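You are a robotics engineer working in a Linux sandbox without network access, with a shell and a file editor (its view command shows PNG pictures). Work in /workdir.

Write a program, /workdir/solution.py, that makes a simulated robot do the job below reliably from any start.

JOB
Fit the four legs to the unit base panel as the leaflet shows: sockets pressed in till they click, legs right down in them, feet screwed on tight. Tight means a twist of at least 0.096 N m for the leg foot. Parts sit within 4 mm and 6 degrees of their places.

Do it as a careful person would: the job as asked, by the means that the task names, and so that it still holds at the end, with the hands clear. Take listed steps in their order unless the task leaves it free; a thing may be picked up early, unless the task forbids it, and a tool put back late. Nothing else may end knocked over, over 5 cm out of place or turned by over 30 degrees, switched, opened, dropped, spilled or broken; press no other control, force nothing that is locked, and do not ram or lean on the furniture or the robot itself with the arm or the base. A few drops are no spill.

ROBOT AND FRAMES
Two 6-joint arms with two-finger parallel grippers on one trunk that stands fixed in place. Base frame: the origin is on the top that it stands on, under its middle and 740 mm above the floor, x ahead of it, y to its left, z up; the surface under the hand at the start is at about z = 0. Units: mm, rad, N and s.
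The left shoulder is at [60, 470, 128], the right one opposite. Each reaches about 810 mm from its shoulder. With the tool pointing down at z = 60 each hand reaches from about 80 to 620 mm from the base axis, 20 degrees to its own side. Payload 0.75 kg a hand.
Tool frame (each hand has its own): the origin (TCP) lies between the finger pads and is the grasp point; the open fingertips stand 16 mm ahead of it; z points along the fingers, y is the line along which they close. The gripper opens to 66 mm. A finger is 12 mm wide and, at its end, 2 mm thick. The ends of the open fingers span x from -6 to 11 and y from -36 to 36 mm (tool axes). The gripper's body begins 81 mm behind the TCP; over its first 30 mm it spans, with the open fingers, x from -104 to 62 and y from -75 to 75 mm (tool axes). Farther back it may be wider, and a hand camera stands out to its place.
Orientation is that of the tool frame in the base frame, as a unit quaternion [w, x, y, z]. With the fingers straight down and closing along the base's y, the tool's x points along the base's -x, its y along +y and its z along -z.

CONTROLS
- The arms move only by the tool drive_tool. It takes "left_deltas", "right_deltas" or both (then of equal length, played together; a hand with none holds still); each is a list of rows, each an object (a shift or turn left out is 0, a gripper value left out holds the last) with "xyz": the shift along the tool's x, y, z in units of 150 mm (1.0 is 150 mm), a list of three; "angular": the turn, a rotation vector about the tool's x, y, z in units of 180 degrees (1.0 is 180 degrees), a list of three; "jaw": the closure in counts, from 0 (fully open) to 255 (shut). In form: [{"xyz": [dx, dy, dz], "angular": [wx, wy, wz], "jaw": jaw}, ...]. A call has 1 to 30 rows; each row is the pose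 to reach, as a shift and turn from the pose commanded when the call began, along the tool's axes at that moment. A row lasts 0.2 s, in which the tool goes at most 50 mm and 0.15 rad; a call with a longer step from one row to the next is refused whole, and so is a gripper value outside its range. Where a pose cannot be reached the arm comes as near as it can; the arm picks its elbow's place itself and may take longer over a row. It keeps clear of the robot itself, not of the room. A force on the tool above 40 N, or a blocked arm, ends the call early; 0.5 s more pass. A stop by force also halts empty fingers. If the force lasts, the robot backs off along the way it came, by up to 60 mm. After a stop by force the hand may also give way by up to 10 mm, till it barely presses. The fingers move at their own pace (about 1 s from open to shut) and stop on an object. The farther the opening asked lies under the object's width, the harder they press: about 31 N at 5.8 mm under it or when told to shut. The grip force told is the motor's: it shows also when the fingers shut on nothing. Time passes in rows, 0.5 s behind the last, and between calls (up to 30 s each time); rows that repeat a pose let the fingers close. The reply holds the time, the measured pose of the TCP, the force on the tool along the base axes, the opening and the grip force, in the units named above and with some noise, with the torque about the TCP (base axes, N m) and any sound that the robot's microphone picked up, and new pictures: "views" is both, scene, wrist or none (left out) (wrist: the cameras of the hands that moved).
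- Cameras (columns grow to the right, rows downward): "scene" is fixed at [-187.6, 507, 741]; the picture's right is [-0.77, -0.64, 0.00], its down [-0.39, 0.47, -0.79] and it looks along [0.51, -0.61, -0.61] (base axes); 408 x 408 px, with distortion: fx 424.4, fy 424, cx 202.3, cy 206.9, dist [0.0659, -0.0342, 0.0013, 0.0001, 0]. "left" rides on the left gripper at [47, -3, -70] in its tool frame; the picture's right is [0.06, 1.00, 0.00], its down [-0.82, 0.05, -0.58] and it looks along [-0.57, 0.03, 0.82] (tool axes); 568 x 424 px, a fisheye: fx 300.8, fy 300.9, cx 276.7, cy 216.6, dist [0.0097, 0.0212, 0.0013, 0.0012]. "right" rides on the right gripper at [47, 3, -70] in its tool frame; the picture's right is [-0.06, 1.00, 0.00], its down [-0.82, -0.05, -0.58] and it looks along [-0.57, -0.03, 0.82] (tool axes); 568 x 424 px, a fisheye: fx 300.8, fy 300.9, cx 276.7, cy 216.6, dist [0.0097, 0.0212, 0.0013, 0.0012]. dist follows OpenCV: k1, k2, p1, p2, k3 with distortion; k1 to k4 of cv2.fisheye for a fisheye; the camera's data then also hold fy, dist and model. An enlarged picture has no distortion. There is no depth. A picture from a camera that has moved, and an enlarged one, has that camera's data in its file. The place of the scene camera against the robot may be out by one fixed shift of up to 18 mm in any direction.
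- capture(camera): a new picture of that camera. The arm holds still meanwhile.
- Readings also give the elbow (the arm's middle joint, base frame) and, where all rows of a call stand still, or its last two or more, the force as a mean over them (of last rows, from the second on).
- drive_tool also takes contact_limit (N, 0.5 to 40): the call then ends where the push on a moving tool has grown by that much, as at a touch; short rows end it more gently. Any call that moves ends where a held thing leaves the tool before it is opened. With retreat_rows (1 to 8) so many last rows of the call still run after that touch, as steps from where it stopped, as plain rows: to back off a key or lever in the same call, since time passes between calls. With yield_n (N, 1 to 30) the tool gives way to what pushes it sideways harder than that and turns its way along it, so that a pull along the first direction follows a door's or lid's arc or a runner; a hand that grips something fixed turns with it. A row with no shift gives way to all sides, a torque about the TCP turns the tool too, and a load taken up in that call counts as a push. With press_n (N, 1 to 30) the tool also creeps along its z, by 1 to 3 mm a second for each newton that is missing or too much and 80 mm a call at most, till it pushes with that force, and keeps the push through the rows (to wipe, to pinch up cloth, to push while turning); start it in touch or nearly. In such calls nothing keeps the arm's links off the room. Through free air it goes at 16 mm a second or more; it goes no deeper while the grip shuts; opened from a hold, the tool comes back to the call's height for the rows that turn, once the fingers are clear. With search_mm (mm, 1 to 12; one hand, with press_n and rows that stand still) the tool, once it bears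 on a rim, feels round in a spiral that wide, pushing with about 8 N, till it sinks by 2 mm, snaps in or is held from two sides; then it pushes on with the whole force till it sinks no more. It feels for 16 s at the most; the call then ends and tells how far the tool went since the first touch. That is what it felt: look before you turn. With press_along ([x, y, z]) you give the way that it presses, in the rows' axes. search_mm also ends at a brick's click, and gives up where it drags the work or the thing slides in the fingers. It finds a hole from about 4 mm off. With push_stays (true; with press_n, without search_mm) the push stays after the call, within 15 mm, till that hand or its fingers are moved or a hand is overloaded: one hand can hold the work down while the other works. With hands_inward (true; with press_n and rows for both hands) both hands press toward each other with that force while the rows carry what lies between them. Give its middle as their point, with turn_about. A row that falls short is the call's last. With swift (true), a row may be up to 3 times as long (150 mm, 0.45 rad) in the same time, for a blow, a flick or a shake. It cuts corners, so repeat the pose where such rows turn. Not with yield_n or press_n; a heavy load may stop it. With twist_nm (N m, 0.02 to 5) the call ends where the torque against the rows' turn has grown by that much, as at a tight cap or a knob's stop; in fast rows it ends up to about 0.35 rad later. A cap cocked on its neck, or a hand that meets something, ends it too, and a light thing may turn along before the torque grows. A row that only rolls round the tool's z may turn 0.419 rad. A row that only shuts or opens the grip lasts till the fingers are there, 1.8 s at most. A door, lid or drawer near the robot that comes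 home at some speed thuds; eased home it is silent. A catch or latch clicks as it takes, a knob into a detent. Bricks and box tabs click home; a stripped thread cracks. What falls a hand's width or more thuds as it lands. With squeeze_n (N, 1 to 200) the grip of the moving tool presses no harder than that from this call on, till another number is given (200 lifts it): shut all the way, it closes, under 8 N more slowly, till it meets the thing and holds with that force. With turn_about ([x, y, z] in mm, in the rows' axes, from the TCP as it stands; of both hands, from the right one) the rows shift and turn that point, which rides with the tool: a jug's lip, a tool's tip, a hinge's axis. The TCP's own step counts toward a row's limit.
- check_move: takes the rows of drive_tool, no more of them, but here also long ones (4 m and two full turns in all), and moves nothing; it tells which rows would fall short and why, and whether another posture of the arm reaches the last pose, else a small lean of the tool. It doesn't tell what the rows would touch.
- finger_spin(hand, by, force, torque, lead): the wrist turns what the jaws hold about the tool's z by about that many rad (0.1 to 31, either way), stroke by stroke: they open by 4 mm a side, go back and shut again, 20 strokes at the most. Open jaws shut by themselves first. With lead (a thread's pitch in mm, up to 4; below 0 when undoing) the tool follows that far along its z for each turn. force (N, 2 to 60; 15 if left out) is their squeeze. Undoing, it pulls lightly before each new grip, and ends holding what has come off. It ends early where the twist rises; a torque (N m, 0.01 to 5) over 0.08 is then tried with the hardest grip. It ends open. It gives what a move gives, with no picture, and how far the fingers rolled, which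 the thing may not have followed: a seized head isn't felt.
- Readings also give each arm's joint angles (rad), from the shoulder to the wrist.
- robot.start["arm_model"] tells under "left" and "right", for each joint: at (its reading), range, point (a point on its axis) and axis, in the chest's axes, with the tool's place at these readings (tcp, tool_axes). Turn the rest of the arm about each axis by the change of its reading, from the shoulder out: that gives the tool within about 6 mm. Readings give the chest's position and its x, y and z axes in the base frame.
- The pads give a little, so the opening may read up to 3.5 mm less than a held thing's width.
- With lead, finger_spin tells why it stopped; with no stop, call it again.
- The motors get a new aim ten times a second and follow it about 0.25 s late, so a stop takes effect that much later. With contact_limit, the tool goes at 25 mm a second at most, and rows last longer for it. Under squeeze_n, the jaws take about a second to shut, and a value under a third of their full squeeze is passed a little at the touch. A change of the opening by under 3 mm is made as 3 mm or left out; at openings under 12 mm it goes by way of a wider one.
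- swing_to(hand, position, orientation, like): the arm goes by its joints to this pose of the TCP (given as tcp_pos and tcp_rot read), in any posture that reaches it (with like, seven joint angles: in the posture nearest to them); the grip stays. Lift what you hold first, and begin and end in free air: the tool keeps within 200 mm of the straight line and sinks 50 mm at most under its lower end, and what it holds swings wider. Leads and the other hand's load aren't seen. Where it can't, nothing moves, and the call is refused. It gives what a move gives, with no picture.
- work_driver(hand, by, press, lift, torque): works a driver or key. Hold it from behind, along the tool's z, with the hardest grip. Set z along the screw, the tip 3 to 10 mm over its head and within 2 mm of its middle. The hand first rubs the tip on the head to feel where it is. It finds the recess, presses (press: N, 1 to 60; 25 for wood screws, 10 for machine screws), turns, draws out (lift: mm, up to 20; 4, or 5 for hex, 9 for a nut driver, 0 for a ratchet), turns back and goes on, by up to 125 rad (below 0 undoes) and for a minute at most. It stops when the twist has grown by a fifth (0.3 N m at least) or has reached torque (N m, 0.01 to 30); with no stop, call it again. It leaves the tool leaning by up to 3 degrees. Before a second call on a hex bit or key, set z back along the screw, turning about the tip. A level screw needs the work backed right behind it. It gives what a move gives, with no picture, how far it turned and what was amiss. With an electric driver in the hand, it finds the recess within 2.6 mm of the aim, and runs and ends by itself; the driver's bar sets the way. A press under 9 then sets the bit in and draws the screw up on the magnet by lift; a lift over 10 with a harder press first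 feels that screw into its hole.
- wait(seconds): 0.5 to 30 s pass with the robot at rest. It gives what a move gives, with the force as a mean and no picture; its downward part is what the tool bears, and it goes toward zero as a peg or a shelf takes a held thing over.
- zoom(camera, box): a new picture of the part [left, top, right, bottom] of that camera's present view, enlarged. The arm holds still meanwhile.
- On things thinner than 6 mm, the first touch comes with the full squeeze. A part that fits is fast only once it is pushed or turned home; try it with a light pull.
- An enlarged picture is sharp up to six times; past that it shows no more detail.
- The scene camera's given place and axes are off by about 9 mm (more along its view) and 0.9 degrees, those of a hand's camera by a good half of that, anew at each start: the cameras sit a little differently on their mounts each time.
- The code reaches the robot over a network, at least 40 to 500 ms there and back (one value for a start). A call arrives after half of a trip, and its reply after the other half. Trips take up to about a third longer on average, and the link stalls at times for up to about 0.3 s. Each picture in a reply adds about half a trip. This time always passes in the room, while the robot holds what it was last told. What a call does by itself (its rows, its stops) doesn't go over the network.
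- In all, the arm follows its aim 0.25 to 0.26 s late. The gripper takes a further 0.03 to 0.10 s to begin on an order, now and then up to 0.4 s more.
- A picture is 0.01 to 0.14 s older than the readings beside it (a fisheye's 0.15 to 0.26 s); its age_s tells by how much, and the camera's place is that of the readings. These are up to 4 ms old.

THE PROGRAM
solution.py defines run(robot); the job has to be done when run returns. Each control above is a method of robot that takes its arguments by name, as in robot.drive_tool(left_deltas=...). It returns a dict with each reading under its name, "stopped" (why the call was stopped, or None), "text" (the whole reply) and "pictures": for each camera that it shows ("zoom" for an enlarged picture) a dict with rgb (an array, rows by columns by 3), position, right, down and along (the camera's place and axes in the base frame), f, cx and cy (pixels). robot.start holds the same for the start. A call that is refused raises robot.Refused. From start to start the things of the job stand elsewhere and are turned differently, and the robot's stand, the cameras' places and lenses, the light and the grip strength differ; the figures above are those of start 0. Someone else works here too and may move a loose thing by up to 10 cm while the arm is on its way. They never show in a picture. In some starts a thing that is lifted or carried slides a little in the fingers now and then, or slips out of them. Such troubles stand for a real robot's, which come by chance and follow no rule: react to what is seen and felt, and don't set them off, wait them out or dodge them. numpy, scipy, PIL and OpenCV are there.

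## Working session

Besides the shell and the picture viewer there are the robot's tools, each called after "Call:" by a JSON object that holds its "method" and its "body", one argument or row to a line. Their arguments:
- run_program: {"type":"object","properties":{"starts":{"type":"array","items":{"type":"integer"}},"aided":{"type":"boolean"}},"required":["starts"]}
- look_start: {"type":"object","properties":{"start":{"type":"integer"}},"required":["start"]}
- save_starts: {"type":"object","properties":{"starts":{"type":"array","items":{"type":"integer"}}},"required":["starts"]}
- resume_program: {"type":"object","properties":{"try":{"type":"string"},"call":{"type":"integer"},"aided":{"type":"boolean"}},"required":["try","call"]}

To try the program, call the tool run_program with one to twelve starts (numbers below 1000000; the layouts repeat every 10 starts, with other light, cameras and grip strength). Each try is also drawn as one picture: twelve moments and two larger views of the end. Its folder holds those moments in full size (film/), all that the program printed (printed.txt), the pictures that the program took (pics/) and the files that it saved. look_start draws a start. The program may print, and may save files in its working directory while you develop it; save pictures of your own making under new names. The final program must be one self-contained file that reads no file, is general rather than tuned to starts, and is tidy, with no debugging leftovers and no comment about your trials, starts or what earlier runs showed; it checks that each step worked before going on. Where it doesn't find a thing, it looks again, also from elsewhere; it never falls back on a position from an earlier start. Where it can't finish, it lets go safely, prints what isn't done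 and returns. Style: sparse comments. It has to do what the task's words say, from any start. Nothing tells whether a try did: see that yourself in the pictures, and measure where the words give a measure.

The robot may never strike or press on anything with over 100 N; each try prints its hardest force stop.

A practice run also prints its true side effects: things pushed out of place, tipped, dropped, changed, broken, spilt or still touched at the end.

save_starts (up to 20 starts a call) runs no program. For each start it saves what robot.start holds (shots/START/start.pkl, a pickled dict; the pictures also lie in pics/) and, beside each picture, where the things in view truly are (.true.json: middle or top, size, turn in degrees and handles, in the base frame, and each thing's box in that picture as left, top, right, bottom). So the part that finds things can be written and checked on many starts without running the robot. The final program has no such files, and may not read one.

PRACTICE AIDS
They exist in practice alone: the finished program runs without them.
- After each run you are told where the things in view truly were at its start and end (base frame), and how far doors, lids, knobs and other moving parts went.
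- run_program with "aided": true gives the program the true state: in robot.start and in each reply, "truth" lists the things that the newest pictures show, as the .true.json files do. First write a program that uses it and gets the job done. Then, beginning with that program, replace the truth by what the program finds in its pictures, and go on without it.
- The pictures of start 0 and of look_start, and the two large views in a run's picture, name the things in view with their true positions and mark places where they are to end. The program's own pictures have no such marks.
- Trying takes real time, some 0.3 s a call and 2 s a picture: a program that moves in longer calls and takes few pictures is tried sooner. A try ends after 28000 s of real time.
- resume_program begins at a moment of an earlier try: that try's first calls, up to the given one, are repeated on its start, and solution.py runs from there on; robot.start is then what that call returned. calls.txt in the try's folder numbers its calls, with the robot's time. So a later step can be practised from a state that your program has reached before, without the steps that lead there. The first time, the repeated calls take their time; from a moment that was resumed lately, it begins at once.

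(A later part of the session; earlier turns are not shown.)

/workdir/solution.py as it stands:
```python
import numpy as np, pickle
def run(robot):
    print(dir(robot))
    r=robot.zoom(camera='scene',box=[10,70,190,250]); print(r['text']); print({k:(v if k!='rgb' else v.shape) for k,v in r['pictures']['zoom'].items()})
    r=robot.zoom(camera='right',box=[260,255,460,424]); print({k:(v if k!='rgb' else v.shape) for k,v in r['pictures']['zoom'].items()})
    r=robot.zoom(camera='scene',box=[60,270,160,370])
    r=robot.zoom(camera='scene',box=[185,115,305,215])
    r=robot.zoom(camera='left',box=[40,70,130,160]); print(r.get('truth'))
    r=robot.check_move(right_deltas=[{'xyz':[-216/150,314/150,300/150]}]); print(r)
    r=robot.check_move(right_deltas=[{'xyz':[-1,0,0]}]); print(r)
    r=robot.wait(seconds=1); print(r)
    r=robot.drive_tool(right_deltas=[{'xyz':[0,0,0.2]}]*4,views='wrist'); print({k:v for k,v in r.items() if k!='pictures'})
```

View /workdir/v/z.png

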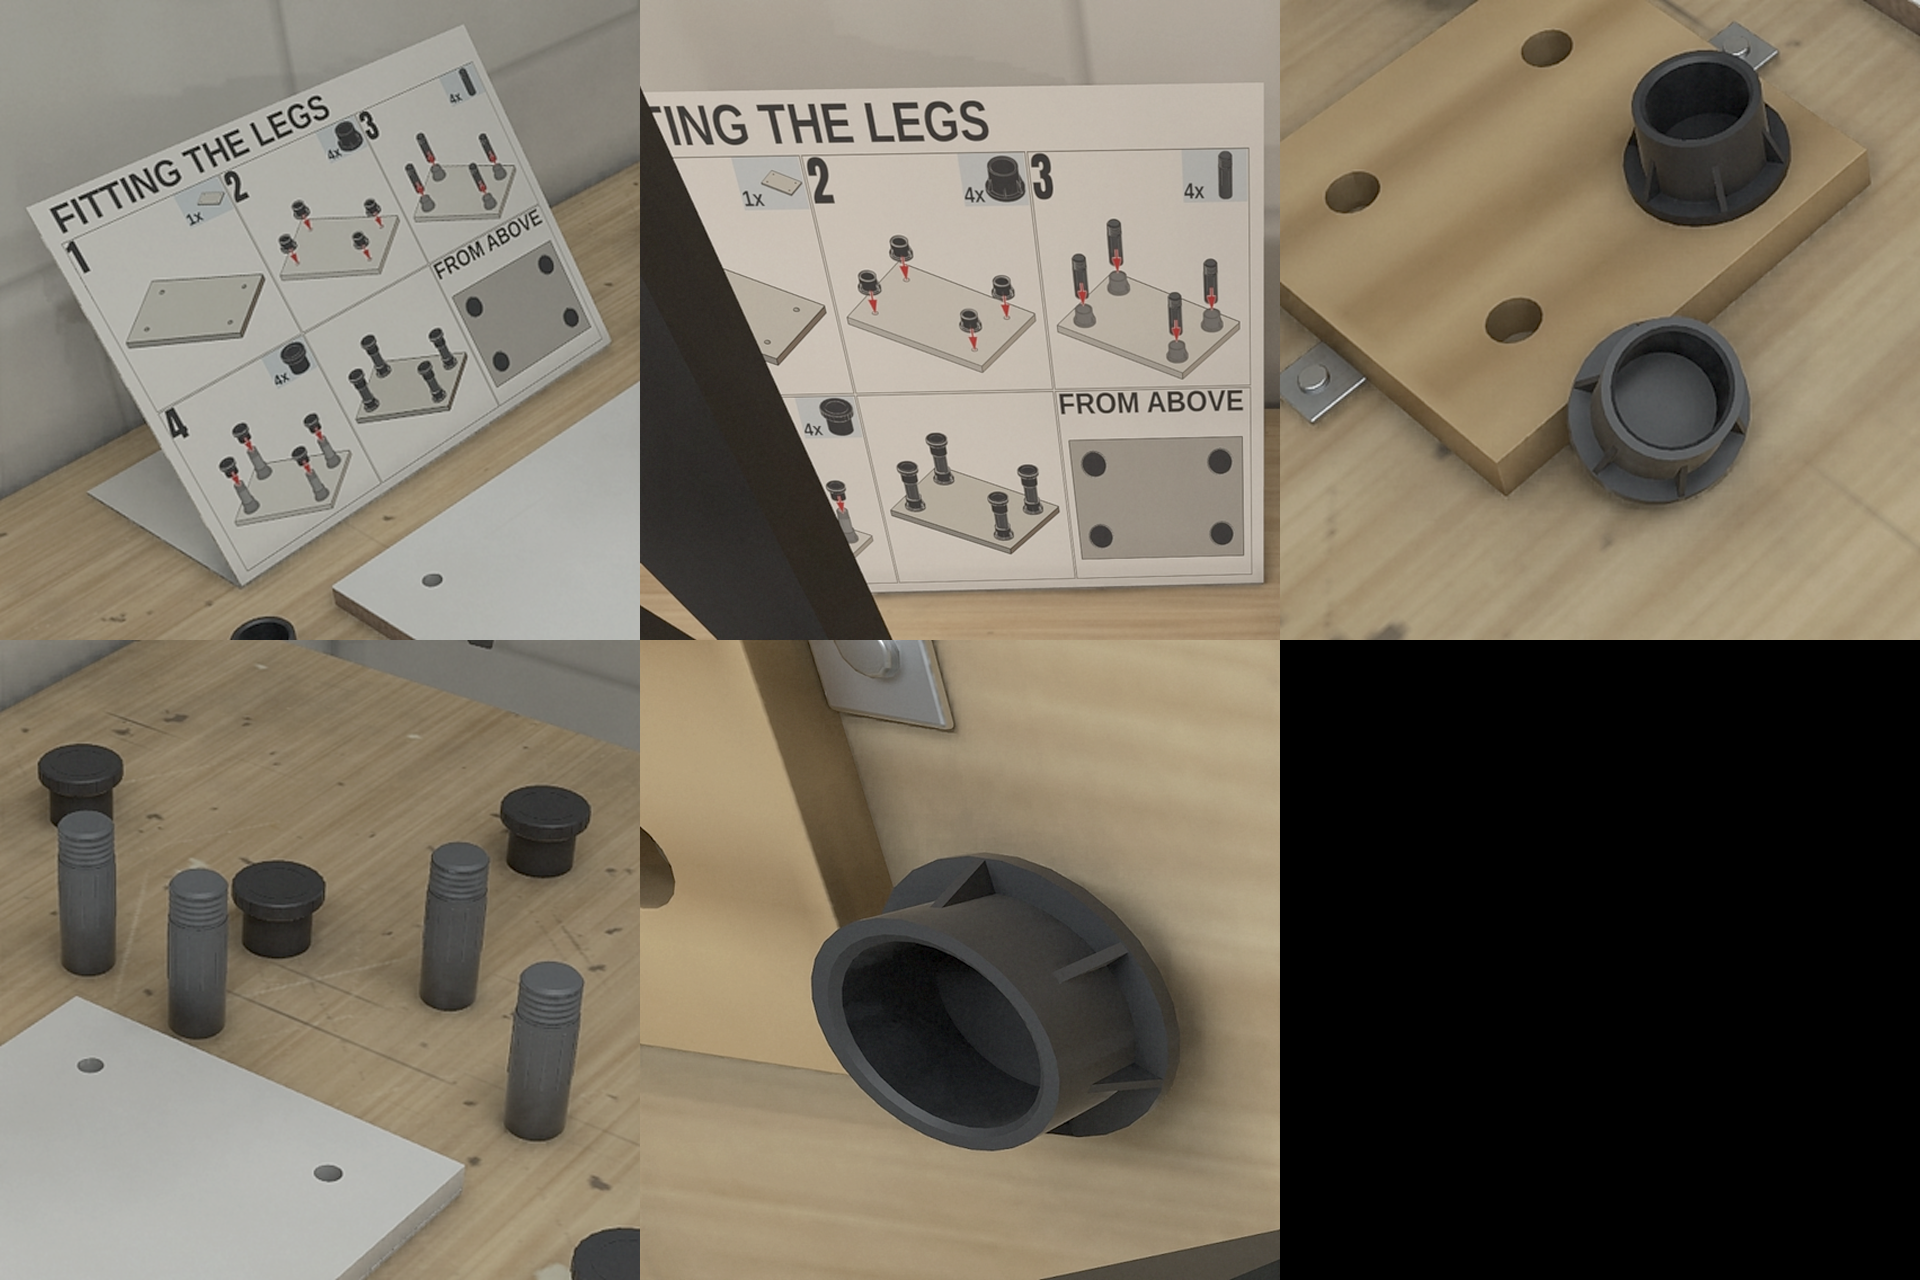

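```bash
mkdir -p /workdir/dev; cd /workdir/dev; cat > base.py <<'EOF'
import math
import numpy as np
import cv2
from scipy.spatial.transform import Rotation
from scipy.optimize import least_squares

def rot(v):
    return cv2.Rodrigues(np.asarray(v, float).reshape(3, 1))[0]

def rotvec(R):
    return Rotation.from_matrix(R).as_rotvec()

def unit(v):
    v = np.asarray(v, float)
    return v / np.linalg.norm(v, axis=-1, keepdims=True)

def pose(R, p):
    T = np.eye(4)
    T[:3, :3], T[:3, 3] = R, p
    return T

def inv(T):
    return pose(T[:3, :3].T, -T[:3, :3].T @ T[:3, 3])

def read_pose(r, h):
    w, x, y, z = r[h + '_tcp_rot']
    return pose(Rotation.from_quat([x, y, z, w]).as_matrix(), r[h + '_tcp_pos'])

DOWN = np.diag([-1., 1., -1.])
def tool_rot(yaw=0., tilt=0., roll=0.):
    return rot([0, 0, yaw]) @ rot([0, -tilt, 0]) @ DOWN @ rot([0, 0, roll])

class Kin:
    def __init__(s, m, chest):
        s.at = np.array(m['at']); s.pt = np.array(m['point']) + chest
        s.ax = np.array(m['axis']); s.rng = np.array(m['range'])
        s.live = [i for i in range(len(s.at)) if np.linalg.norm(s.ax[i]) > .5]
        s.T0 = pose(Rotation.from_matrix(np.array(m['tool_axes']).T).as_matrix(), np.array(m['tcp']) + chest)
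    def fk(s, q, jac=False):
        T = np.eye(4); A = []; P = []
        for i in s.live:
            a = unit(s.ax[i]); A.append(T[:3, :3] @ a); P.append(T[:3, :3] @ s.pt[i] + T[:3, 3])
            R = rot(a * (q[i] - s.at[i]))
            T = T @ pose(R, s.pt[i] - R @ s.pt[i])
        T = T @ s.T0
        if not jac: return T
        A = np.array(A); P = np.array(P)
        return T, np.vstack([np.cross(A, T[:3, 3] - P).T, A.T]), P
EOF
cat > exp1.py <<'EOF'
import pickle
LOG=[]
class H:
    def __init__(s,robot,h):
        s.robot=robot; s.h=h; s.r=robot.start; s.cmd=read_pose(s.r,h)
    def rows(s,Ts,jaw=None,tag='',**kw):
        rows=[]
        for T in Ts:
            D=inv(s.cmd)@T
            row={'xyz':list(D[:3,3]/150),'angular':list(rotvec(D[:3,:3])/np.pi)}
            if jaw is not None: row['jaw']=jaw
            rows.append(row)
        s.r=s.robot.drive_tool(**{s.h+'_deltas':rows},**kw)
        s.cmd=Ts[-1].copy()
        M=read_pose(s.r,s.h)
        print(tag,'t',s.r['t'],'err',np.round(M[:3,3]-s.cmd[:3,3],1),np.round(np.degrees(rotvec(M[:3,:3]@s.cmd[:3,:3].T)),1),'pos',np.round(M[:3,3],1),'F',s.r[s.h+'_wrist_force'],s.r['stopped'] or '')
        LOG.append(dict(tag=tag,h=s.h,cmd=s.cmd.copy(),r=s.r))
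        return s.r
    def path(s,T,step=30,astep=.1):
        d=T[:3,3]-s.cmd[:3,3]; w=rotvec(s.cmd[:3,:3].T@T[:3,:3])
        n=int(max(1,np.ceil(np.linalg.norm(d)/step),np.ceil(np.linalg.norm(w)/astep)))
        return [pose(s.cmd[:3,:3]@rot(w*k/n),s.cmd[:3,3]+d*k/n) for k in range(1,n+1)]
    def go(s,T,**kw):
        return s.rows(s.path(T)+[T],**kw)
def run(robot):
    np.set_printoptions(suppress=True,linewidth=200)
    a=H(robot,'right')
    T=pose(tool_rot(.5),[340,-230,130])
    a.go(T,tag='go')
    a.rows([T]*5,tag='still')
    for ax in range(3):
        for k in [1,2,3,4,5,6,5,4,3,2,1,0,-1,-2,-3,-4]:
            U=T.copy(); U[ax,3]+=k*1.5
            a.rows([U],tag='ax%d %d'%(ax,k))
        a.rows([T],tag='back')
    for rep in range(3):
        U=T.copy(); U[:3,3]+=np.array([[20,20,20],[-20,10,-20],[10,-20,20]][rep])
        a.go(U,tag='away'); a.go(T,tag='home')
        Ts=[]
        for k in range(10):
            amp=(1-k/10)*(-1)**k
            Ts.append(pose(rot(np.array([1,1,1])*amp*.03)@T[:3,:3],T[:3,3]+amp*np.array([5,5,5])))
        a.rows(Ts+[T],tag='dither')
    rng=np.random.default_rng(0)
    for i in range(24):
        p=np.array([rng.uniform(280,460),rng.uniform(-300,-100),rng.uniform(150,260)])
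        U=pose(tool_rot(np.arctan2(p[1]+470,p[0]-60),rng.uniform(-.2,.4),rng.uniform(-1.2,1.2)),p)
        a.go(U,tag='view',views='wrist')
    pickle.dump((robot.start,LOG),open('log.pkl','wb'))
EOF
cat base.py exp1.py > ../solution.py
```

```text
(no output)
```

Call:
{"method": "run_program", "body": {
  "starts": [0]
}}

```text
start 0: the program ran to its end; ended at 134 s after 86 calls; force stops 0; side effects: none; picture: runs/003_start0/film.png
truly, at the start (base frame, mm): unit leg middle [376.0, -496.0, 48.0], turned 143.0 degrees; unit leg middle [270.0, -415.0, 48.0], turned -88.0 degrees; unit leg middle [475.0, -380.0, 48.0], turned -103.0 degrees; unit leg middle [568.0, -394.0, 48.0], turned -180.0 degrees; leg socket middle [439.0, 293.0, 22.0], turned 123.0 degrees; leg foot middle [417.0, -670.0, 21.0], turned -141.0 degrees; leg socket middle [501.0, 120.0, 22.0], turned 113.0 degrees; leg foot middle [149.0, -296.0, 21.0], turned -32.0 degrees; leg socket middle [274.0, 215.0, 22.0], turned -89.0 degrees; leg foot middle [493.0, -486.0, 21.0], turned -34.0 degrees; leg socket middle [338.0, 138.0, 28.0], turned -90.0 degrees; leg foot middle [689.0, -534.0, 21.0], turned 80.0 degrees; unit base panel middle [400.0, -150.0, 9.0], turned -90.0 degrees
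truly, at the end (base frame, mm): unit leg middle [376.0, -496.0, 48.0], turned 143.0 degrees; unit leg middle [270.0, -415.0, 48.0], turned -88.0 degrees; unit leg middle [475.0, -380.0, 48.0], turned -103.0 degrees; unit leg middle [568.0, -394.0, 48.0], turned -180.0 degrees; leg socket middle [439.0, 293.0, 22.0], turned 123.0 degrees; leg foot middle [417.0, -670.0, 21.0], turned -141.0 degrees; leg socket middle [501.0, 120.0, 22.0], turned 113.0 degrees; leg foot middle [149.0, -296.0, 21.0], turned -32.0 degrees; leg socket middle [274.0, 215.0, 22.0], turned -89.0 degrees; leg foot middle [493.0, -486.0, 21.0], turned -34.0 degrees; leg socket middle [338.0, 138.0, 28.0], turned -90.0 degrees; unit base panel middle [400.0, -150.0, 9.0], turned -90.0 degrees; leaflet middle [698.0, -135.0, 133.0], turned -89.0 degrees
, 6.8] 
dither t 68.8 err [ 0.1  0.1 -0.8] [-0.1  0.2  0.1] pos [ 340.1 -229.9  129.2] F [2.4, 1.4, 0.8] 
view t 71.1 err [-0.9  1.1  1. ] [-0.  -0.3  0.1] pos [ 393.8 -244.9  155.5] F [-13.8, -8.7, -4.8] 
view t 72.9 err [-0.9  0.2  0.2] [ 0.   0.2 -0.1] pos [ 443.4 -178.5  230.4] F [-15.1, -13.0, -8.7] 
view t 75.0 err [  5.4   4.5 -12.1] [-0.2  1.6  0.1] pos [ 432.3 -295.   232.2] F [13.2, 6.7, 1.4] 
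view t 78.6 err [ 1.7  0.7 -3.3] [-0.7  0.2 -0.2] pos [ 313.3 -126.7  206.3] F [0.2, -0.6, 0.6] 
view t 81.3 err [ 1.7  3.1 -4.6] [-0.7  0.7  0.6] pos [ 286.8 -272.   219.2] F [9.0, 9.6, 4.6] 
view t 83.8 err [ 0.8 -1.4  0.6] [-0.1 -0.3 -0.2] pos [ 349.9 -102.   258.5] F [-10.7, -13.7, -8.8] 
view t 86.2 err [  0.7   3.4 -10.7] [-0.9  1.5 -0.2] pos [ 404.6 -218.8  154.2] F [13.8, 9.8, 1.6] 
view t 88.5 err [  2.    1.8 -11.5] [-1.4  1.2 -0.2] pos [ 337.8 -201.   236.3] F [2.4, 0.8, -7.1] 
view t 90.6 err [-1.   1.1  1.1] [ 0.2 -0.2  0.5] pos [ 381.9 -234.5  216.5] F [-11.9, -7.4, -8.3] 
view t 94.0 err [-1.1  1.4  0.5] [ 0.1 -0.   0.4] pos [ 439.1 -253.2  219.1] F [-17.2, -9.7, -8.2] 
view t 97.7 err [  3.7   1.6 -13.4] [-0.7  1.6 -0.2] pos [ 425.4 -250.5  233. ] F [0.9, 0.4, -6.0] 
view t 100.7 err [ 4.9  1.  -8.7] [-1.2  0.8 -0.5] pos [ 312.  -208.9  228.9] F [11.3, 10.7, 6.3] 
view t 103.5 err [ 0.9  3.3 -7.7] [-0.7  1.   0.4] pos [ 353.7 -257.   152.3] F [11.0, 9.9, 1.2] 
view t 105.6 err [-1.6  2.   1.2] [ 0.2 -0.2 -0.1] pos [ 399.4 -258.1  254.8] F [-14.0, -7.5, -8.2] 
view t 108.2 err [ 1.9 -1.   4.7] [ 0.2 -0.3  0.2] pos [ 395.1 -115.6  203.1] F [1.3, 0.9, 5.6] 
view t 110.1 err [ 4.   3.4 -8.6] [-0.7  0.8 -0.1] pos [ 360.5 -172.6  250.9] F [10.7, 11.8, 3.8] 
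view t 111.7 err [-1.6 -1.   0.6] [-0.2  0.3  0.1] pos [ 414.8 -201.5  208.8] F [-11.5, -8.1, -3.7] 
view t 114.4 err [1.1 0.2 1.2] [-0.1 -0.2  0.2] pos [ 413.3 -157.6  253.7] F [-12.9, -11.9, -8.3] 
view t 117.0 err [  2.2   1.  -16. ] [-1.5  1.5 -0.1] pos [ 449.1 -105.4  135.6] F [15.3, 14.2, 2.2] 
view t 119.5 err [  2.3   3.  -12.7] [-0.6  1.5 -0.1] pos [ 454.6 -267.2  244.3] F [9.7, 6.0, -1.1] 
view t 123.5 err [ 3.5  2.3 -7.2] [-0.6  1.  -0. ] pos [ 369.9 -251.2  231. ] F [12.7, 7.7, 4.9] 
view t 126.9 err [-1.3 -0.4  0.7] [-0.1 -0.5  0.4] pos [ 375.7 -211.8  253.1] F [-15.1, -11.1, -10.3] 
view t 128.6 err [  3.6   1.7 -10.7] [-0.7  1.5  0.4] pos [ 394.2 -292.6  218.4] F [16.7, 10.1, 5.6] 
view t 133.9 err [ 1.5 -0.   3.3] [-0.1 -0.4 -0.3] pos [ 373.8 -114.2  160.6] F [-1.6, -2.9, 3.7]
```

```bash
cd /workdir; head -63 runs/003_start0/printed.txt | cut -c1-110; ls runs/003_start0
```

```text
go t 2.7 err [ 0.1 -1.7  4.1] [ 0.3 -0.3 -0. ] pos [ 340.1 -231.7  134.1] F [-1.1, -1.0, 4.3] 
still t 4.4 err [ 0.  -1.7  3.7] [ 0.3 -0.3 -0. ] pos [ 340.  -231.7  133.7] F [-1.0, -1.0, 4.8] 
ax0 1 t 5.3 err [-1.4 -1.6  1.5] [ 0.  -0.1  0.2] pos [ 340.1 -231.6  131.5] F [-10.7, -8.0, -2.4] 
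ax0 2 t 6.3 err [-1.  -0.2  1.8] [ 0.2 -0.2  0.3] pos [ 342.  -230.2  131.8] F [-11.2, -7.9, -3.0] 
ax0 3 t 7.2 err [-1.5 -0.5  0.6] [0.  0.  0.3] pos [ 343.  -230.5  130.6] F [-11.3, -8.8, -2.3] 
ax0 4 t 8.1 err [-1.7 -1.2  0.6] [ 0.  -0.1  0.3] pos [ 344.3 -231.2  130.6] F [-10.6, -7.9, -2.0] 
ax0 5 t 9.0 err [-1.7 -0.1  0.5] [ 0.  -0.1  0.3] pos [ 345.8 -230.1  130.5] F [-10.2, -8.6, -3.1] 
ax0 6 t 10.0 err [-1.8 -0.4  1.1] [ 0.  -0.1  0.2] pos [ 347.2 -230.4  131.1] F [-11.0, -6.7, -3.5] 
ax0 5 t 10.9 err [-0.1 -0.3  0.9] [ 0.  -0.1  0.2] pos [ 347.4 -230.3  130.9] F [-3.1, -2.6, -0.3] 
ax0 4 t 11.9 err [ 1.4 -0.3  0.9] [ 0.  -0.1  0.2] pos [ 347.4 -230.3  130.9] F [1.6, -0.4, 2.1] 
ax0 3 t 12.8 err [1.7 0.2 0.4] [0.  0.  0.3] pos [ 346.2 -229.8  130.4] F [4.2, 3.4, 4.1] 
ax0 2 t 13.8 err [ 1.9  0.9 -0.2] [-0.   0.1  0.3] pos [ 344.9 -229.1  129.8] F [4.5, 4.3, 3.3] 
ax0 1 t 14.7 err [ 1.9  0.7 -1.6] [-0.3  0.3  0.3] pos [ 343.4 -229.3  128.4] F [6.6, 4.5, 3.0] 
ax0 0 t 15.7 err [ 2.1  0.6 -2.3] [-0.3  0.4  0.3] pos [ 342.1 -229.4  127.7] F [8.5, 5.8, 2.3] 
ax0 -1 t 16.6 err [ 1.5  0.4 -4.4] [-0.6  0.6  0.3] pos [ 340.  -229.6  125.6] F [8.9, 6.0, 2.2] 
ax0 -2 t 17.5 err [ 2.3  0.9 -5.1] [-0.6  0.7  0.3] pos [ 339.3 -229.1  124.9] F [10.1, 7.5, 1.3] 
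ax0 -3 t 18.5 err [ 1.7  0.4 -6.9] [-0.8  1.   0.2] pos [ 337.2 -229.6  123.1] F [10.6, 7.9, 1.6] 
ax0 -4 t 19.5 err [ 2.1  0.6 -7.2] [-0.8  1.   0.2] pos [ 336.1 -229.4  122.8] F [12.5, 9.0, -0.1] 
back t 20.4 err [-0.7 -0.3 -5.1] [-0.6  0.7  0.2] pos [ 339.3 -230.3  124.9] F [-4.3, -3.6, -6.0] 
ax1 1 t 21.4 err [-0.5 -1.7 -4.8] [-0.6  0.6  0.2] pos [ 339.5 -230.2  125.2] F [-5.4, -3.6, -4.6] 
ax1 2 t 22.3 err [ 0.5 -1.2 -3. ] [-0.3  0.4  0.3] pos [ 340.5 -228.2  127. ] F [-5.6, -6.8, -5.1] 
ax1 3 t 23.3 err [ 0.5 -1.4 -2.1] [-0.3  0.2  0.2] pos [ 340.5 -226.9  127.9] F [-6.2, -7.0, -4.9] 
ax1 4 t 24.2 err [-0.2 -1.1 -1.3] [-0.2  0.2  0.2] pos [ 339.8 -225.1  128.7] F [-7.1, -7.6, -4.7] 
ax1 5 t 25.1 err [-0.2 -1.3 -0.3] [0.  0.  0.2] pos [ 339.8 -223.8  129.7] F [-9.2, -9.0, -4.6] 
ax1 6 t 26.1 err [ 0.  -1.4  0.3] [ 0.  -0.1  0.2] pos [ 340.  -222.4  130.3] F [-9.0, -9.3, -4.1] 
ax1 5 t 27.0 err [-0.4  0.4  0.4] [0.  0.  0.2] pos [ 339.6 -222.1  130.4] F [-5.2, -3.9, -1.6] 
ax1 4 t 28.0 err [0.3 1.1 0.4] [0.  0.  0.2] pos [ 340.3 -222.9  130.4] F [-0.8, 1.3, 0.9] 
ax1 3 t 28.9 err [0.9 1.5 0.2] [0.  0.  0.2] pos [ 340.9 -224.   130.2] F [4.3, 5.1, 2.7] 
ax1 2 t 29.9 err [ 0.5  1.4 -1.1] [-0.2  0.2  0.2] pos [ 340.5 -225.6  128.9] F [4.9, 5.8, 3.4] 
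ax1 1 t 30.9 err [ 0.3  2.4 -1.5] [-0.3  0.2  0.2] pos [ 340.3 -226.1  128.5] F [4.8, 5.3, 1.9] 
ax1 0 t 31.8 err [ 0.8  2.  -2.5] [-0.3  0.4  0.2] pos [ 340.8 -228.   127.5] F [5.8, 6.1, 3.3] 
ax1 -1 t 32.8 err [ 1.2  2.2 -3. ] [-0.4  0.5  0.2] pos [ 341.2 -229.3  127. ] F [6.4, 8.1, 1.7] 
ax1 -2 t 33.8 err [ 0.7  2.4 -4.2] [-0.5  0.6  0.3] pos [ 340.7 -230.6  125.8] F [8.3, 7.7, 2.3] 
ax1 -3 t 34.7 err [ 0.4  2.3 -5.6] [-0.7  0.8  0.3] pos [ 340.4 -232.2  124.4] F [8.9, 8.4, 2.2] 
ax1 -4 t 35.6 err [ 0.6  1.9 -6.7] [-0.7  0.9  0.3] pos [ 340.6 -234.1  123.3] F [9.0, 10.1, 0.9] 
back t 36.6 err [ 0.1 -1.5 -5.3] [-0.6  0.7  0.2] pos [ 340.1 -231.5  124.7] F [-4.4, -4.1, -5.7] 
ax2 1 t 37.5 err [ 0.  -1.  -5.8] [-0.6  0.6  0.2] pos [ 340.  -231.   125.7] F [-1.5, -3.7, -5.4] 
ax2 2 t 38.5 err [ 0. -1. -7.] [-0.7  0.8  0.2] pos [ 340. -231.  126.] F [-3.4, -3.7, -6.6] 
ax2 3 t 39.5 err [ 0.  -0.9 -7.3] [-0.7  0.8  0.2] pos [ 340.  -230.9  127.2] F [-2.8, -1.7, -6.9] 
ax2 4 t 40.4 err [ 0. -1. -8.] [-0.7  0.8  0.2] pos [ 340. -231.  128.] F [-1.3, -3.2, -7.3] 
ax2 5 t 41.3 err [ 0.  -0.6 -7.1] [-0.7  0.9  0.3] pos [ 340.  -230.6  130.4] F [-1.7, -3.2, -6.1] 
ax2 6 t 42.2 err [-0.2 -0.6 -7.8] [-0.8  1.   0.3] pos [ 339.8 -230.6  131.2] F [-1.5, -2.6, -7.5] 
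ax2 5 t 43.2 err [-0.1 -0.4 -6. ] [-0.8  1.   0.3] pos [ 339.9 -230.4  131.5] F [2.9, 1.9, -0.7] 
ax2 4 t 44.1 err [ 0.1  0.1 -4.5] [-0.7  0.8  0.3] pos [ 340.1 -229.9  131.5] F [5.0, 2.7, -0.9] 
ax2 3 t 45.1 err [ 1.   1.  -3.3] [-0.5  0.6  0.2] pos [ 341.  -229.   131.2] F [6.3, 5.2, 2.4] 
ax2 2 t 46.0 err [ 1.3  1.  -3.1] [-0.3  0.4  0.3] pos [ 341.3 -229.   129.9] F [6.6, 5.5, 4.1] 
ax2 1 t 47.0 err [ 1.4  1.2 -2. ] [-0.3  0.3  0.3] pos [ 341.4 -228.8  129.5] F [6.8, 4.3, 3.6] 
ax2 0 t 47.9 err [ 1.3  1.  -1.1] [-0.2  0.2  0.3] pos [ 341.3 -229.   128.9] F [4.4, 4.9, 4.0] 
ax2 -1 t 48.9 err [ 1.6  1.4 -0.3] [-0.1  0.2  0.3] pos [ 341.6 -228.6  128.2] F [4.6, 3.4, 4.2] 
ax2 -2 t 49.8 err [1.7 1.6 0.9] [-0.   0.1  0.3] pos [ 341.7 -228.4  127.9] F [4.4, 3.8, 4.8] 
ax2 -3 t 50.7 err [1.1 1.3 0.5] [-0.   0.1  0.3] pos [ 341.1 -228.7  126. ] F [4.9, 3.1, 5.0] 
ax2 -4 t 51.7 err [1.2 1.4 1.6] [-0.   0.1  0.3] pos [ 341.2 -228.6  125.6] F [4.9, 3.4, 3.8] 
back t 52.6 err [-0.5 -0.2 -4. ] [-0.4  0.6  0.3] pos [ 339.5 -230.2  126. ] F [-4.1, -5.2, -5.3] 
away t 53.9 err [-0.3 -1.3  0.4] [ 0.  -0.1  0.3] pos [ 359.7 -211.3  150.4] F [-9.9, -9.8, -3.5] 
home t 55.3 err [ 1.   1.7 -9.3] [-0.9  1.1  0.3] pos [ 341.  -228.3  120.7] F [11.0, 11.0, 0.5] 
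dither t 58.2 err [ 0.4  0.8 -6.8] [-0.9  0.7  0.2] pos [ 340.4 -229.2  123.2] F [8.0, 5.1, -0.4] 
away t 59.3 err [ 1.   2.  -5.5] [-0.9  0.6 -0. ] pos [ 321.  -218.   104.5] F [10.3, 8.3, 0.1] 
home t 60.5 err [-1.8  1.6 -8.7] [-1.   0.7 -0. ] pos [ 338.2 -228.4  121.3] F [-2.5, -0.9, -7.2] 
dither t 63.5 err [ 0.5  1.1 -6.5] [-0.5  0.7  0.1] pos [ 340.5 -228.9  123.5] F [6.4, 4.8, -1.7] 
away t 64.7 err [ -1.2  -0.7 -11.9] [-1.   1.4  0.2] pos [ 348.8 -250.7  138.1] F [1.8, 2.2, -8.4] 
home t 65.8 err [ 1.7 -0.8  4.9] [ 0.5 -0.5  0.2] pos [ 341.7 -230.8  134.9] F [0.3, 0.0, 6.8] 
dither t 68.8 err [ 0.1  0.1 -0.8] [-0.1  0.2  0.1] pos [ 340.1 -229.9  129.2] F [2.4, 1.4, 0.8] 
view t 71.1 err [-0.9  1.1  1. ] [-0.  -0.3  0.1] pos [ 393.8 -244.9  155.5] F [-13.8, -8.7, -4.8] 
calls.txt
film
film.png
log.pkl
pics
printed.txt
solution.py
```

```bash
cd /workdir/dev; cat > an1.py <<'EOF'
from base import *
import pickle
np.set_printoptions(suppress=True,linewidth=200,precision=1)
st,LOG=pickle.load(open('../runs/003_start0/log.pkl','rb'))
K=Kin(st['arm_model']['right'],np.array([0,0,128.]))
def ik(T,q):
    q=np.array(q,float)
    for i in range(30):
        F,J,_=K.fk(q,True)
        e=np.r_[T[:3,3]-F[:3,3],rotvec(T[:3,:3]@F[:3,:3].T)]
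        q[K.live]+=np.linalg.solve(J,e)
    return q
prev=None
for l in LOG:
    r=l['r'];q=np.array(r['right_joint angles'])
    M=read_pose(r,'right'); F,J,_=K.fk(q,True)
    qc=ik(l['cmd'],q); qm=ik(M,q)
    W=np.r_[r['right_wrist_force'],np.array(r['right_moment'])*1000]
    tau=J.T@W/1000
    if prev is not None and (l['tag'][:2]!='ax' or l['tag'][:3]=='ax2'):
        print('%-7s'%l['tag'],'dq',((qm-prev)*1000)[K.live].round(0),'e',((qm-qc)*1000)[K.live],'tau',np.array2string(tau,precision=2),'fk',(F[:3,3]-M[:3,3]))
    prev=qm
EOF
python3 an1.py
```

```text
still   dq [ 0.  0.  1. -0. -1.  0.] e [ -4.  -11.6   1.9   1.    2.5  -3.5] tau [-0.08 -1.48 -0.68 -0.05  0.57  0.04] fk [ 0.1  0.  -0.4]
back    dq [-7. -0. -7. -1.  1. -7.] e [ 1.2 13.   1.1 -1.   2.  -2.1] tau [-0.01  1.9   3.02  0.05  0.78  0.03] fk [ 0.1 -0.  -0.2]
back    dq [ 7.  0. -5. -2.  1. 10.] e [-2.7 12.7  2.2 -1.1  1.2 -5.9] tau [-0.08  1.8   3.06 -0.09  0.86 -0.02] fk [0.3 0.1 0.1]
ax2 1   dq [ 2. -1. -2. -1.  1.  2.] e [-1.  12.8  3.8 -2.  -2.3 -3.9] tau [-0.67  1.68  2.25 -0.34  0.38 -0.01] fk [ 0.3  0.5 -0. ]
ax2 2   dq [-1.  2. -4.  2.  5. -2.] e [-2.  16.2  3.6 -0.2 -1.9 -5.5] tau [-0.17  2.11  2.99 -0.13  0.64 -0.05] fk [-0.   0.2  0.2]
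ax2 3   dq [ 0. -1. -3.  0.  4.  0.] e [-1.8 16.6  4.1 -0.2 -2.8 -5.3] tau [ 0.19  2.21  2.56  0.12  0.29 -0.  ] fk [-0.3 -0.1 -0.1]
ax2 4   dq [-0. -1. -1. -0.  2. -0.] e [-2.  17.   6.  -0.2 -5.2 -5.5] tau [-0.56  2.32  2.58 -0.31  0.21 -0.02] fk [-0.3  0.  -0.3]
ax2 5   dq [ 0. -0. -8.  1. 10. -2.] e [-1.6 18.   1.7  0.7  0.  -7.3] tau [-0.46  1.93  2.39 -0.24  0.34 -0.03] fk [-0.1 -0.2 -0.7]
ax2 6   dq [ 1.  0. -3. -1.  6.  1.] e [-0.8 19.8  1.8 -0.2  0.8 -6.2] tau [-0.35  2.44  2.62 -0.2   0.22 -0.02] fk [ 0.2 -0.1  0.4]
ax2 5   dq [ 0.  0. -2.  0.  1.  0.] e [-0.5 18.7 -3.1 -0.2  6.8 -6. ] tau [-0.17  0.63 -0.44 -0.08 -0.33  0.01] fk [-0.3  0.2  0.1]
ax2 4   dq [ 1. -1.  2.  0. -5.  1.] e [ 0.1 16.  -4.9 -0.2  6.8 -5.3] tau [-0.44  0.68 -1.02 -0.24 -0.78 -0.01] fk [-0.1  0.1  0.1]
ax2 3   dq [ 0.  1. -1.  0. -5.  2.] e [ 0.3 16.  -9.1 -0.1  6.6 -3.2] tau [-0.05 -0.56 -2.75 -0.04 -1.33 -0.01] fk [0.1 0.1 0.3]
ax2 2   dq [-1. -1.  6.  0. -9. -2.] e [-0.2 13.8 -7.  -0.1  2.1 -5.7] tau [-0.04 -1.17 -3.33 -0.03 -1.37 -0.01] fk [-0.5 -0.1 -0.1]
ax2 1   dq [ 1. -0.  1. -1. -3.  1.] e [ 0.5 12.2 -8.8 -1.   3.8 -4.7] tau [-0.38 -1.   -3.03 -0.25 -1.27 -0.05] fk [-0.2  0.   0. ]
ax2 0   dq [-1. -2.  4.  1. -5. -1.] e [-0.2  9.  -7.8 -0.   3.3 -5.7] tau [ 0.35 -1.09 -2.66  0.15 -0.91 -0.03] fk [0.2 0.5 0. ]
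ax2 -1  dq [-1.  2.  0.  2. -3. -1.] e [ -0.9   9.1 -10.8   1.8   5.3  -6.9] tau [-0.14 -1.22 -2.53 -0.09 -0.8  -0.01] fk [-0.4 -0.1 -0.4]
ax2 -2  dq [ 1. -0.  1. -1. -3.  1.] e [ -0.2   7.4 -12.8   0.9   7.2  -5.9] tau [-0.   -1.43 -2.72  0.02 -0.81  0.01] fk [-0.   0.1 -0.1]
ax2 -3  dq [ 0. -0.  7.  0. -7.  0.] e [ 0.3  5.8 -9.3  0.9  5.3 -5.5] tau [-0.34 -1.52 -2.77 -0.17 -0.8   0.03] fk [-0.2 -0.3 -0.2]
ax2 -4  dq [ 0.  1.  0.  0. -1.  0.] e [  0.3   5.1 -12.2   0.9   9.   -5.5] tau [-0.22 -1.07 -2.48 -0.14 -0.83 -0.01] fk [-0.2 -0.4 -0.1]
back    dq [-1. -1. -0.  1. 12. -1.] e [-0.4 10.3  0.7  1.8  1.5 -6.5] tau [-0.41  1.6   3.05 -0.27  0.92 -0.06] fk [ 0.2  0.1 -0.2]
away    dq [   4.   57. -160.   -3.   89.    5.] e [-1.5 -4.9  5.3 -0.9 -2.2 -6.8] tau [-0.35  0.73  4.38 -0.21  2.43 -0.03] fk [-0.3 -0.3 -0.2]
home    dq [ -3. -36. 152.   2. -90.  -3.] e [ 1.3 30.5 -7.   0.8  0.7 -4.4] tau [ 0.4   0.01 -4.46  0.22 -2.79  0.03] fk [0.5 0.3 0.5]
dither  dq [ 2. -9.  3. -5.  2.  5.] e [ 2.9 21.8 -4.4 -3.8  2.3  0.6] tau [-0.49  0.37 -2.41 -0.19 -1.61 -0.  ] fk [ 0.3 -0.  -0.1]
away    dq [ 58.   0.  67.   0. -68.  63.] e [  4.   24.3 -12.   -3.7   5.7   6.2] tau [-0.44 -0.04 -3.88 -0.16 -2.32  0.01] fk [-0.1  0.2 -0.2]
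home    dq [-52.  -1. -59.  -2.  62. -51.] e [ 9.3 20.9  3.5 -5.5 -3.8 11.9] tau [0.31 2.29 2.37 0.25 0.09 0.04] fk [-0.   0.2 -0. ]
dither  dq [ -8.  -1.  -6.   6.   2. -12.] e [ 0.9 19.6 -2.6  0.9 -1.8 -0.5] tau [-0.19  0.68 -1.81 -0.04 -1.51 -0.01] fk [-0.2 -0.1 -0.2]
away    dq [-61. -28. -14.   1.  57. -64.] e [-0.4 24.8 10.   1.6 -5.1 -4.4] tau [ 0.23  2.72  1.22  0.08 -0.96  0.01] fk [ 0.3  0.  -0. ]
home    dq [ 55.  -1.  12.  -1. -53.  55.] e [-5.2 -9.6 -4.7  1.1  2.7 -8.6] tau [-0.07 -2.16 -1.68 -0.03  0.29  0.  ] fk [ 0.1  0.1 -0.1]
dither  dq [ 4. 13.  3.  1. -1.  6.] e [-0.9  3.5 -1.7  1.9  1.8 -2.6] tau [-0.15 -0.28 -1.01 -0.   -0.53 -0.03] fk [ 0.2  0.3 -0.4]
view    dq [-113.  208. -368.   -4.  343.  550.] e [ 4.6 -3.2  1.  -2.2 -1.3  3.6] tau [ 0.2   1.12  4.84  0.1   2.66 -0.01] fk [ 0.  -0.7  0.2]
view    dq [  55.   62. -350.    5.  -22.  291.] e [ 0.5 -0.1 -0.5  2.2  3.4  2.3] tau [-0.55  1.99  5.78 -0.16  3.99 -0.02] fk [ 0.1  0.  -0.1]
view    dq [-214.  -20.   33.    6.  317. -496.] e [  0.1  41.9 -18.7   8.9   3.7  -1.2] tau [ 0.23  0.63 -3.06  0.21 -3.17 -0.07] fk [-0.4  0.1  0.4]
view    dq [ 502.  -80.  190.  -14. -286. -733.] e [-0.1 14.  -9.  -4.6  6.8  2.7] tau [-0.25  0.02  0.2  -0.01  0.38  0.03] fk [-0.2 -0.5  0.3]
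view    dq [-220. -557.  619.    6. -265.  452.] e [ 3.4 22.9 -7.   1.2  1.3 -7.3] tau [ 0.4   0.13 -4.    0.16 -2.41 -0.02] fk [ 0.1 -0.2 -0.1]
view    dq [ 189.  547. -765.   -6.  176.   92.] e [-1.3 -3.2  2.8 -4.7 -1.1  0.6] tau [ 0.02  1.53  5.2  -0.09  3.45 -0.07] fk [-0.   0.2  0.3]
view    dq [-276. -127.  523.    5. -387. -293.] e [  5.2  33.7 -11.9   0.8   8.3   8.3] tau [-0.12  0.14 -4.63  0.08 -3.    0.04] fk [-0.3  0.3  0.2]
view    dq [ 142. -240.   33.   -6.   82. -404.] e [ 2.3 28.9  0.6 -4.9  2.7  6. ] tau [-0.44  2.6   1.75 -0.13 -0.36  0.04] fk [ 0.1 -0.2 -0.2]
view    dq [-140.  250. -270.    5.  340.   71.] e [ 3.5 -4.2  1.9  0.5 -3.1 -4.5] tau [ 0.45  1.74  4.99  0.34  2.48 -0.03] fk [-0.4  0.   0.4]
view    dq [-112.  258. -375.    1.  273. 1060.] e [ 3.7 -2.   1.2  0.8 -0.3 -3.5] tau [ 0.12  1.45  5.12 -0.07  3.34 -0.06] fk [ 0.6 -0.   0.3]
view    dq [   20.     1.   -44.     3.    88. -1187.] e [-3.2 32.2 -1.1  4.4 -1.4  1.6] tau [-0.07  2.32  1.06  0.05 -0.76  0.  ] fk [0.4 0.1 0. ]
view    dq [ 266. -318.  455.   -8. -246. -681.] e [-6.  30.1 -7.4 -3.6  2.1  2.2] tau [-0.25 -0.46 -4.54 -0.26 -2.73  0.  ] fk [-0.2  0.2 -0. ]
view    dq [-178. -106.  391.    5. -497.  587.] e [ 5.4 28.1 -7.9  1.1  1.6 -2.5] tau [ 0.59  0.25 -4.13  0.32 -2.62 -0.02] fk [-0.1  0.4  0.1]
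view    dq [ -69.  166. -557.   -1.  493. -454.] e [ 6.  -4.3  1.8  0.6 -2.8  7.4] tau [0.43 0.98 4.77 0.34 2.91 0.  ] fk [-0.3  0.4  0.1]
view    dq [ 255.   60.  138.    1. -553.  931.] e [-4.5 -3.2 -9.7  0.8  6.9 -8.4] tau [-0.15 -2.29 -2.09  0.01 -0.38  0.02] fk [-0.4 -0.1  0.1]
view    dq [ -33. -206.   98.    0.  136.  -86.] e [-1.4 28.1 -8.7  1.  -0.4  0.9] tau [ 0.31  0.05 -4.53  0.06 -3.55  0.01] fk [-0.1  0.4  0.4]
view    dq [-132.  131.  -40.   -1.   -6. -110.] e [ 0.4 -2.5  0.2 -0.   8.4 -0.6] tau [0.21 0.86 4.62 0.16 3.25 0.03] fk [-0.2  0.  -0.2]
view    dq [  78.  484. -917.   -4.  827.  751.] e [  0.3   8.5 -19.5  -4.2   9.5  -4.4] tau [-0.16  1.5   3.45 -0.17  3.06  0.01] fk [0.2 0.2 0.2]
view    dq [  28. -159.  689.    2. -942.  611.] e [ -0.6  40.8 -18.3  -2.4  13.9   2.3] tau [-0.04 -0.63 -5.37  0.08 -3.74  0.03] fk [ 0.1 -0.7 -0. ]
view    dq [-280. -357.  159.    4.  175. -379.] e [ 3.  27.9  1.1  1.7 -1.1  4.8] tau [ 0.39  1.61 -1.82  0.28 -2.29  0.04] fk [ 0.1 -0.2 -0.7]
view    dq [  140.  -230.   318.    -1.  -115. -1340.] e [-1.  27.1 -8.6  1.3  2.1 -0.3] tau [-0.39  0.01 -4.44 -0.15 -2.77  0.01] fk [-0.1  0.2 -0.4]
view    dq [  75.  452. -677.   -7.  728. 1114.] e [ 4.6 -9.3 11.  -6.9 -7.6 -4.5] tau [0.39 1.51 5.03 0.12 2.99 0.03] fk [-0.   0.   0.1]
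view    dq [-201.  -90.  253.    7. -114.   59.] e [-0.4 32.9 -6.1 -0.1  1.5 -8.2] tau [ 0.42 -0.03 -4.81  0.1  -3.22  0.01] fk [ 0.2  0.5 -0.2]
view    dq [  363.    -7.   218.   -10.  -738. -1641.] e [  1.   -0.4 -10.3  -9.2   8.4   9.2] tau [-0.37 -1.53 -0.18 -0.09  0.72  0.03] fk [-0.2  0.2  0.4]
```

```bash
cd /workdir/dev; cat >> base.py <<'EOF'

class View:
    def __init__(s, pic):
        s.rgb = pic['rgb']; s.f = pic['f']; s.fy = pic.get('fy', pic['f']); s.c = np.array([pic['cx'], pic['cy']])
        s.model = pic.get('model', 'pinhole'); s.dist = np.asarray(pic.get('dist', np.zeros(5)), float)
        s.read = pose(Rotation.from_matrix(np.array([pic['right'], pic['down'], pic['along']]).T).as_matrix(), pic['position'])
        s.T = s.read.copy()
    def pix(s, P):
        x, y, z = P[..., 0], P[..., 1], P[..., 2]
        k = s.dist
        if s.model == 'fisheye':
            r = np.hypot(x, y) + 1e-9; t = np.arctan2(r, z); t2 = t * t
            g = t * (1 + t2 * (k[0] + t2 * (k[1] + t2 * (k[2] + t2 * k[3])))) / r
            u, v = x * g, y * g
        else:
            z = np.maximum(z, 1e-3); u, v = x / z, y / z
            if s.model == 'radial':
                r2 = np.minimum(u * u + v * v, 1.5); g = 1 + r2 * (k[0] + r2 * (k[1] + r2 * k[4]))
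                u, v = u * g + 2 * k[2] * u * v + k[3] * (r2 + 2 * u * u), v * g + k[2] * (r2 + 2 * v * v) + 2 * k[3] * u * v
        return np.stack([u * s.f + s.c[0], v * s.fy + s.c[1]], -1)
    def project(s, P, T=None):
        T = s.T if T is None else T
        return s.pix((np.asarray(P, float) - T[:3, 3]) @ T[:3, :3])
EOF
cat > an2.py <<'EOF'
from base import *
import pickle
st,LOG=pickle.load(open('../runs/003_start0/log.pkl','rb'))
V=[l for l in LOG if l['tag']=='view']
ims=[]
for l in V[:12]:
    v=View(l['r']['pictures']['right']); im=v.rgb[...,::-1].copy()
    t=np.linspace(-1,1,40)[:,None]
    P=np.vstack([np.array([400+sx*132,-150,18])+t*[0,190,0] for sx in(-1,1)]+[np.array([400,-150+sy*190,18])+t*[132,0,0] for sy in(-1,1)]+[[400+a*82,-150+b*140,18] for a in(-1,1) for b in (-1,1)])
    for p in v.project(P): cv2.circle(im,(int(p[0]),int(p[1])),2,(0,0,255),-1)
    ims.append(im)
cv2.imwrite('../v/z.png',cv2.resize(np.vstack([np.hstack(ims[i:i+4]) for i in (0,4,8)]),None,fx=.7,fy=.7,interpolation=cv2.INTER_AREA))
EOF
python3 an2.py
```

```text
(no output)
```

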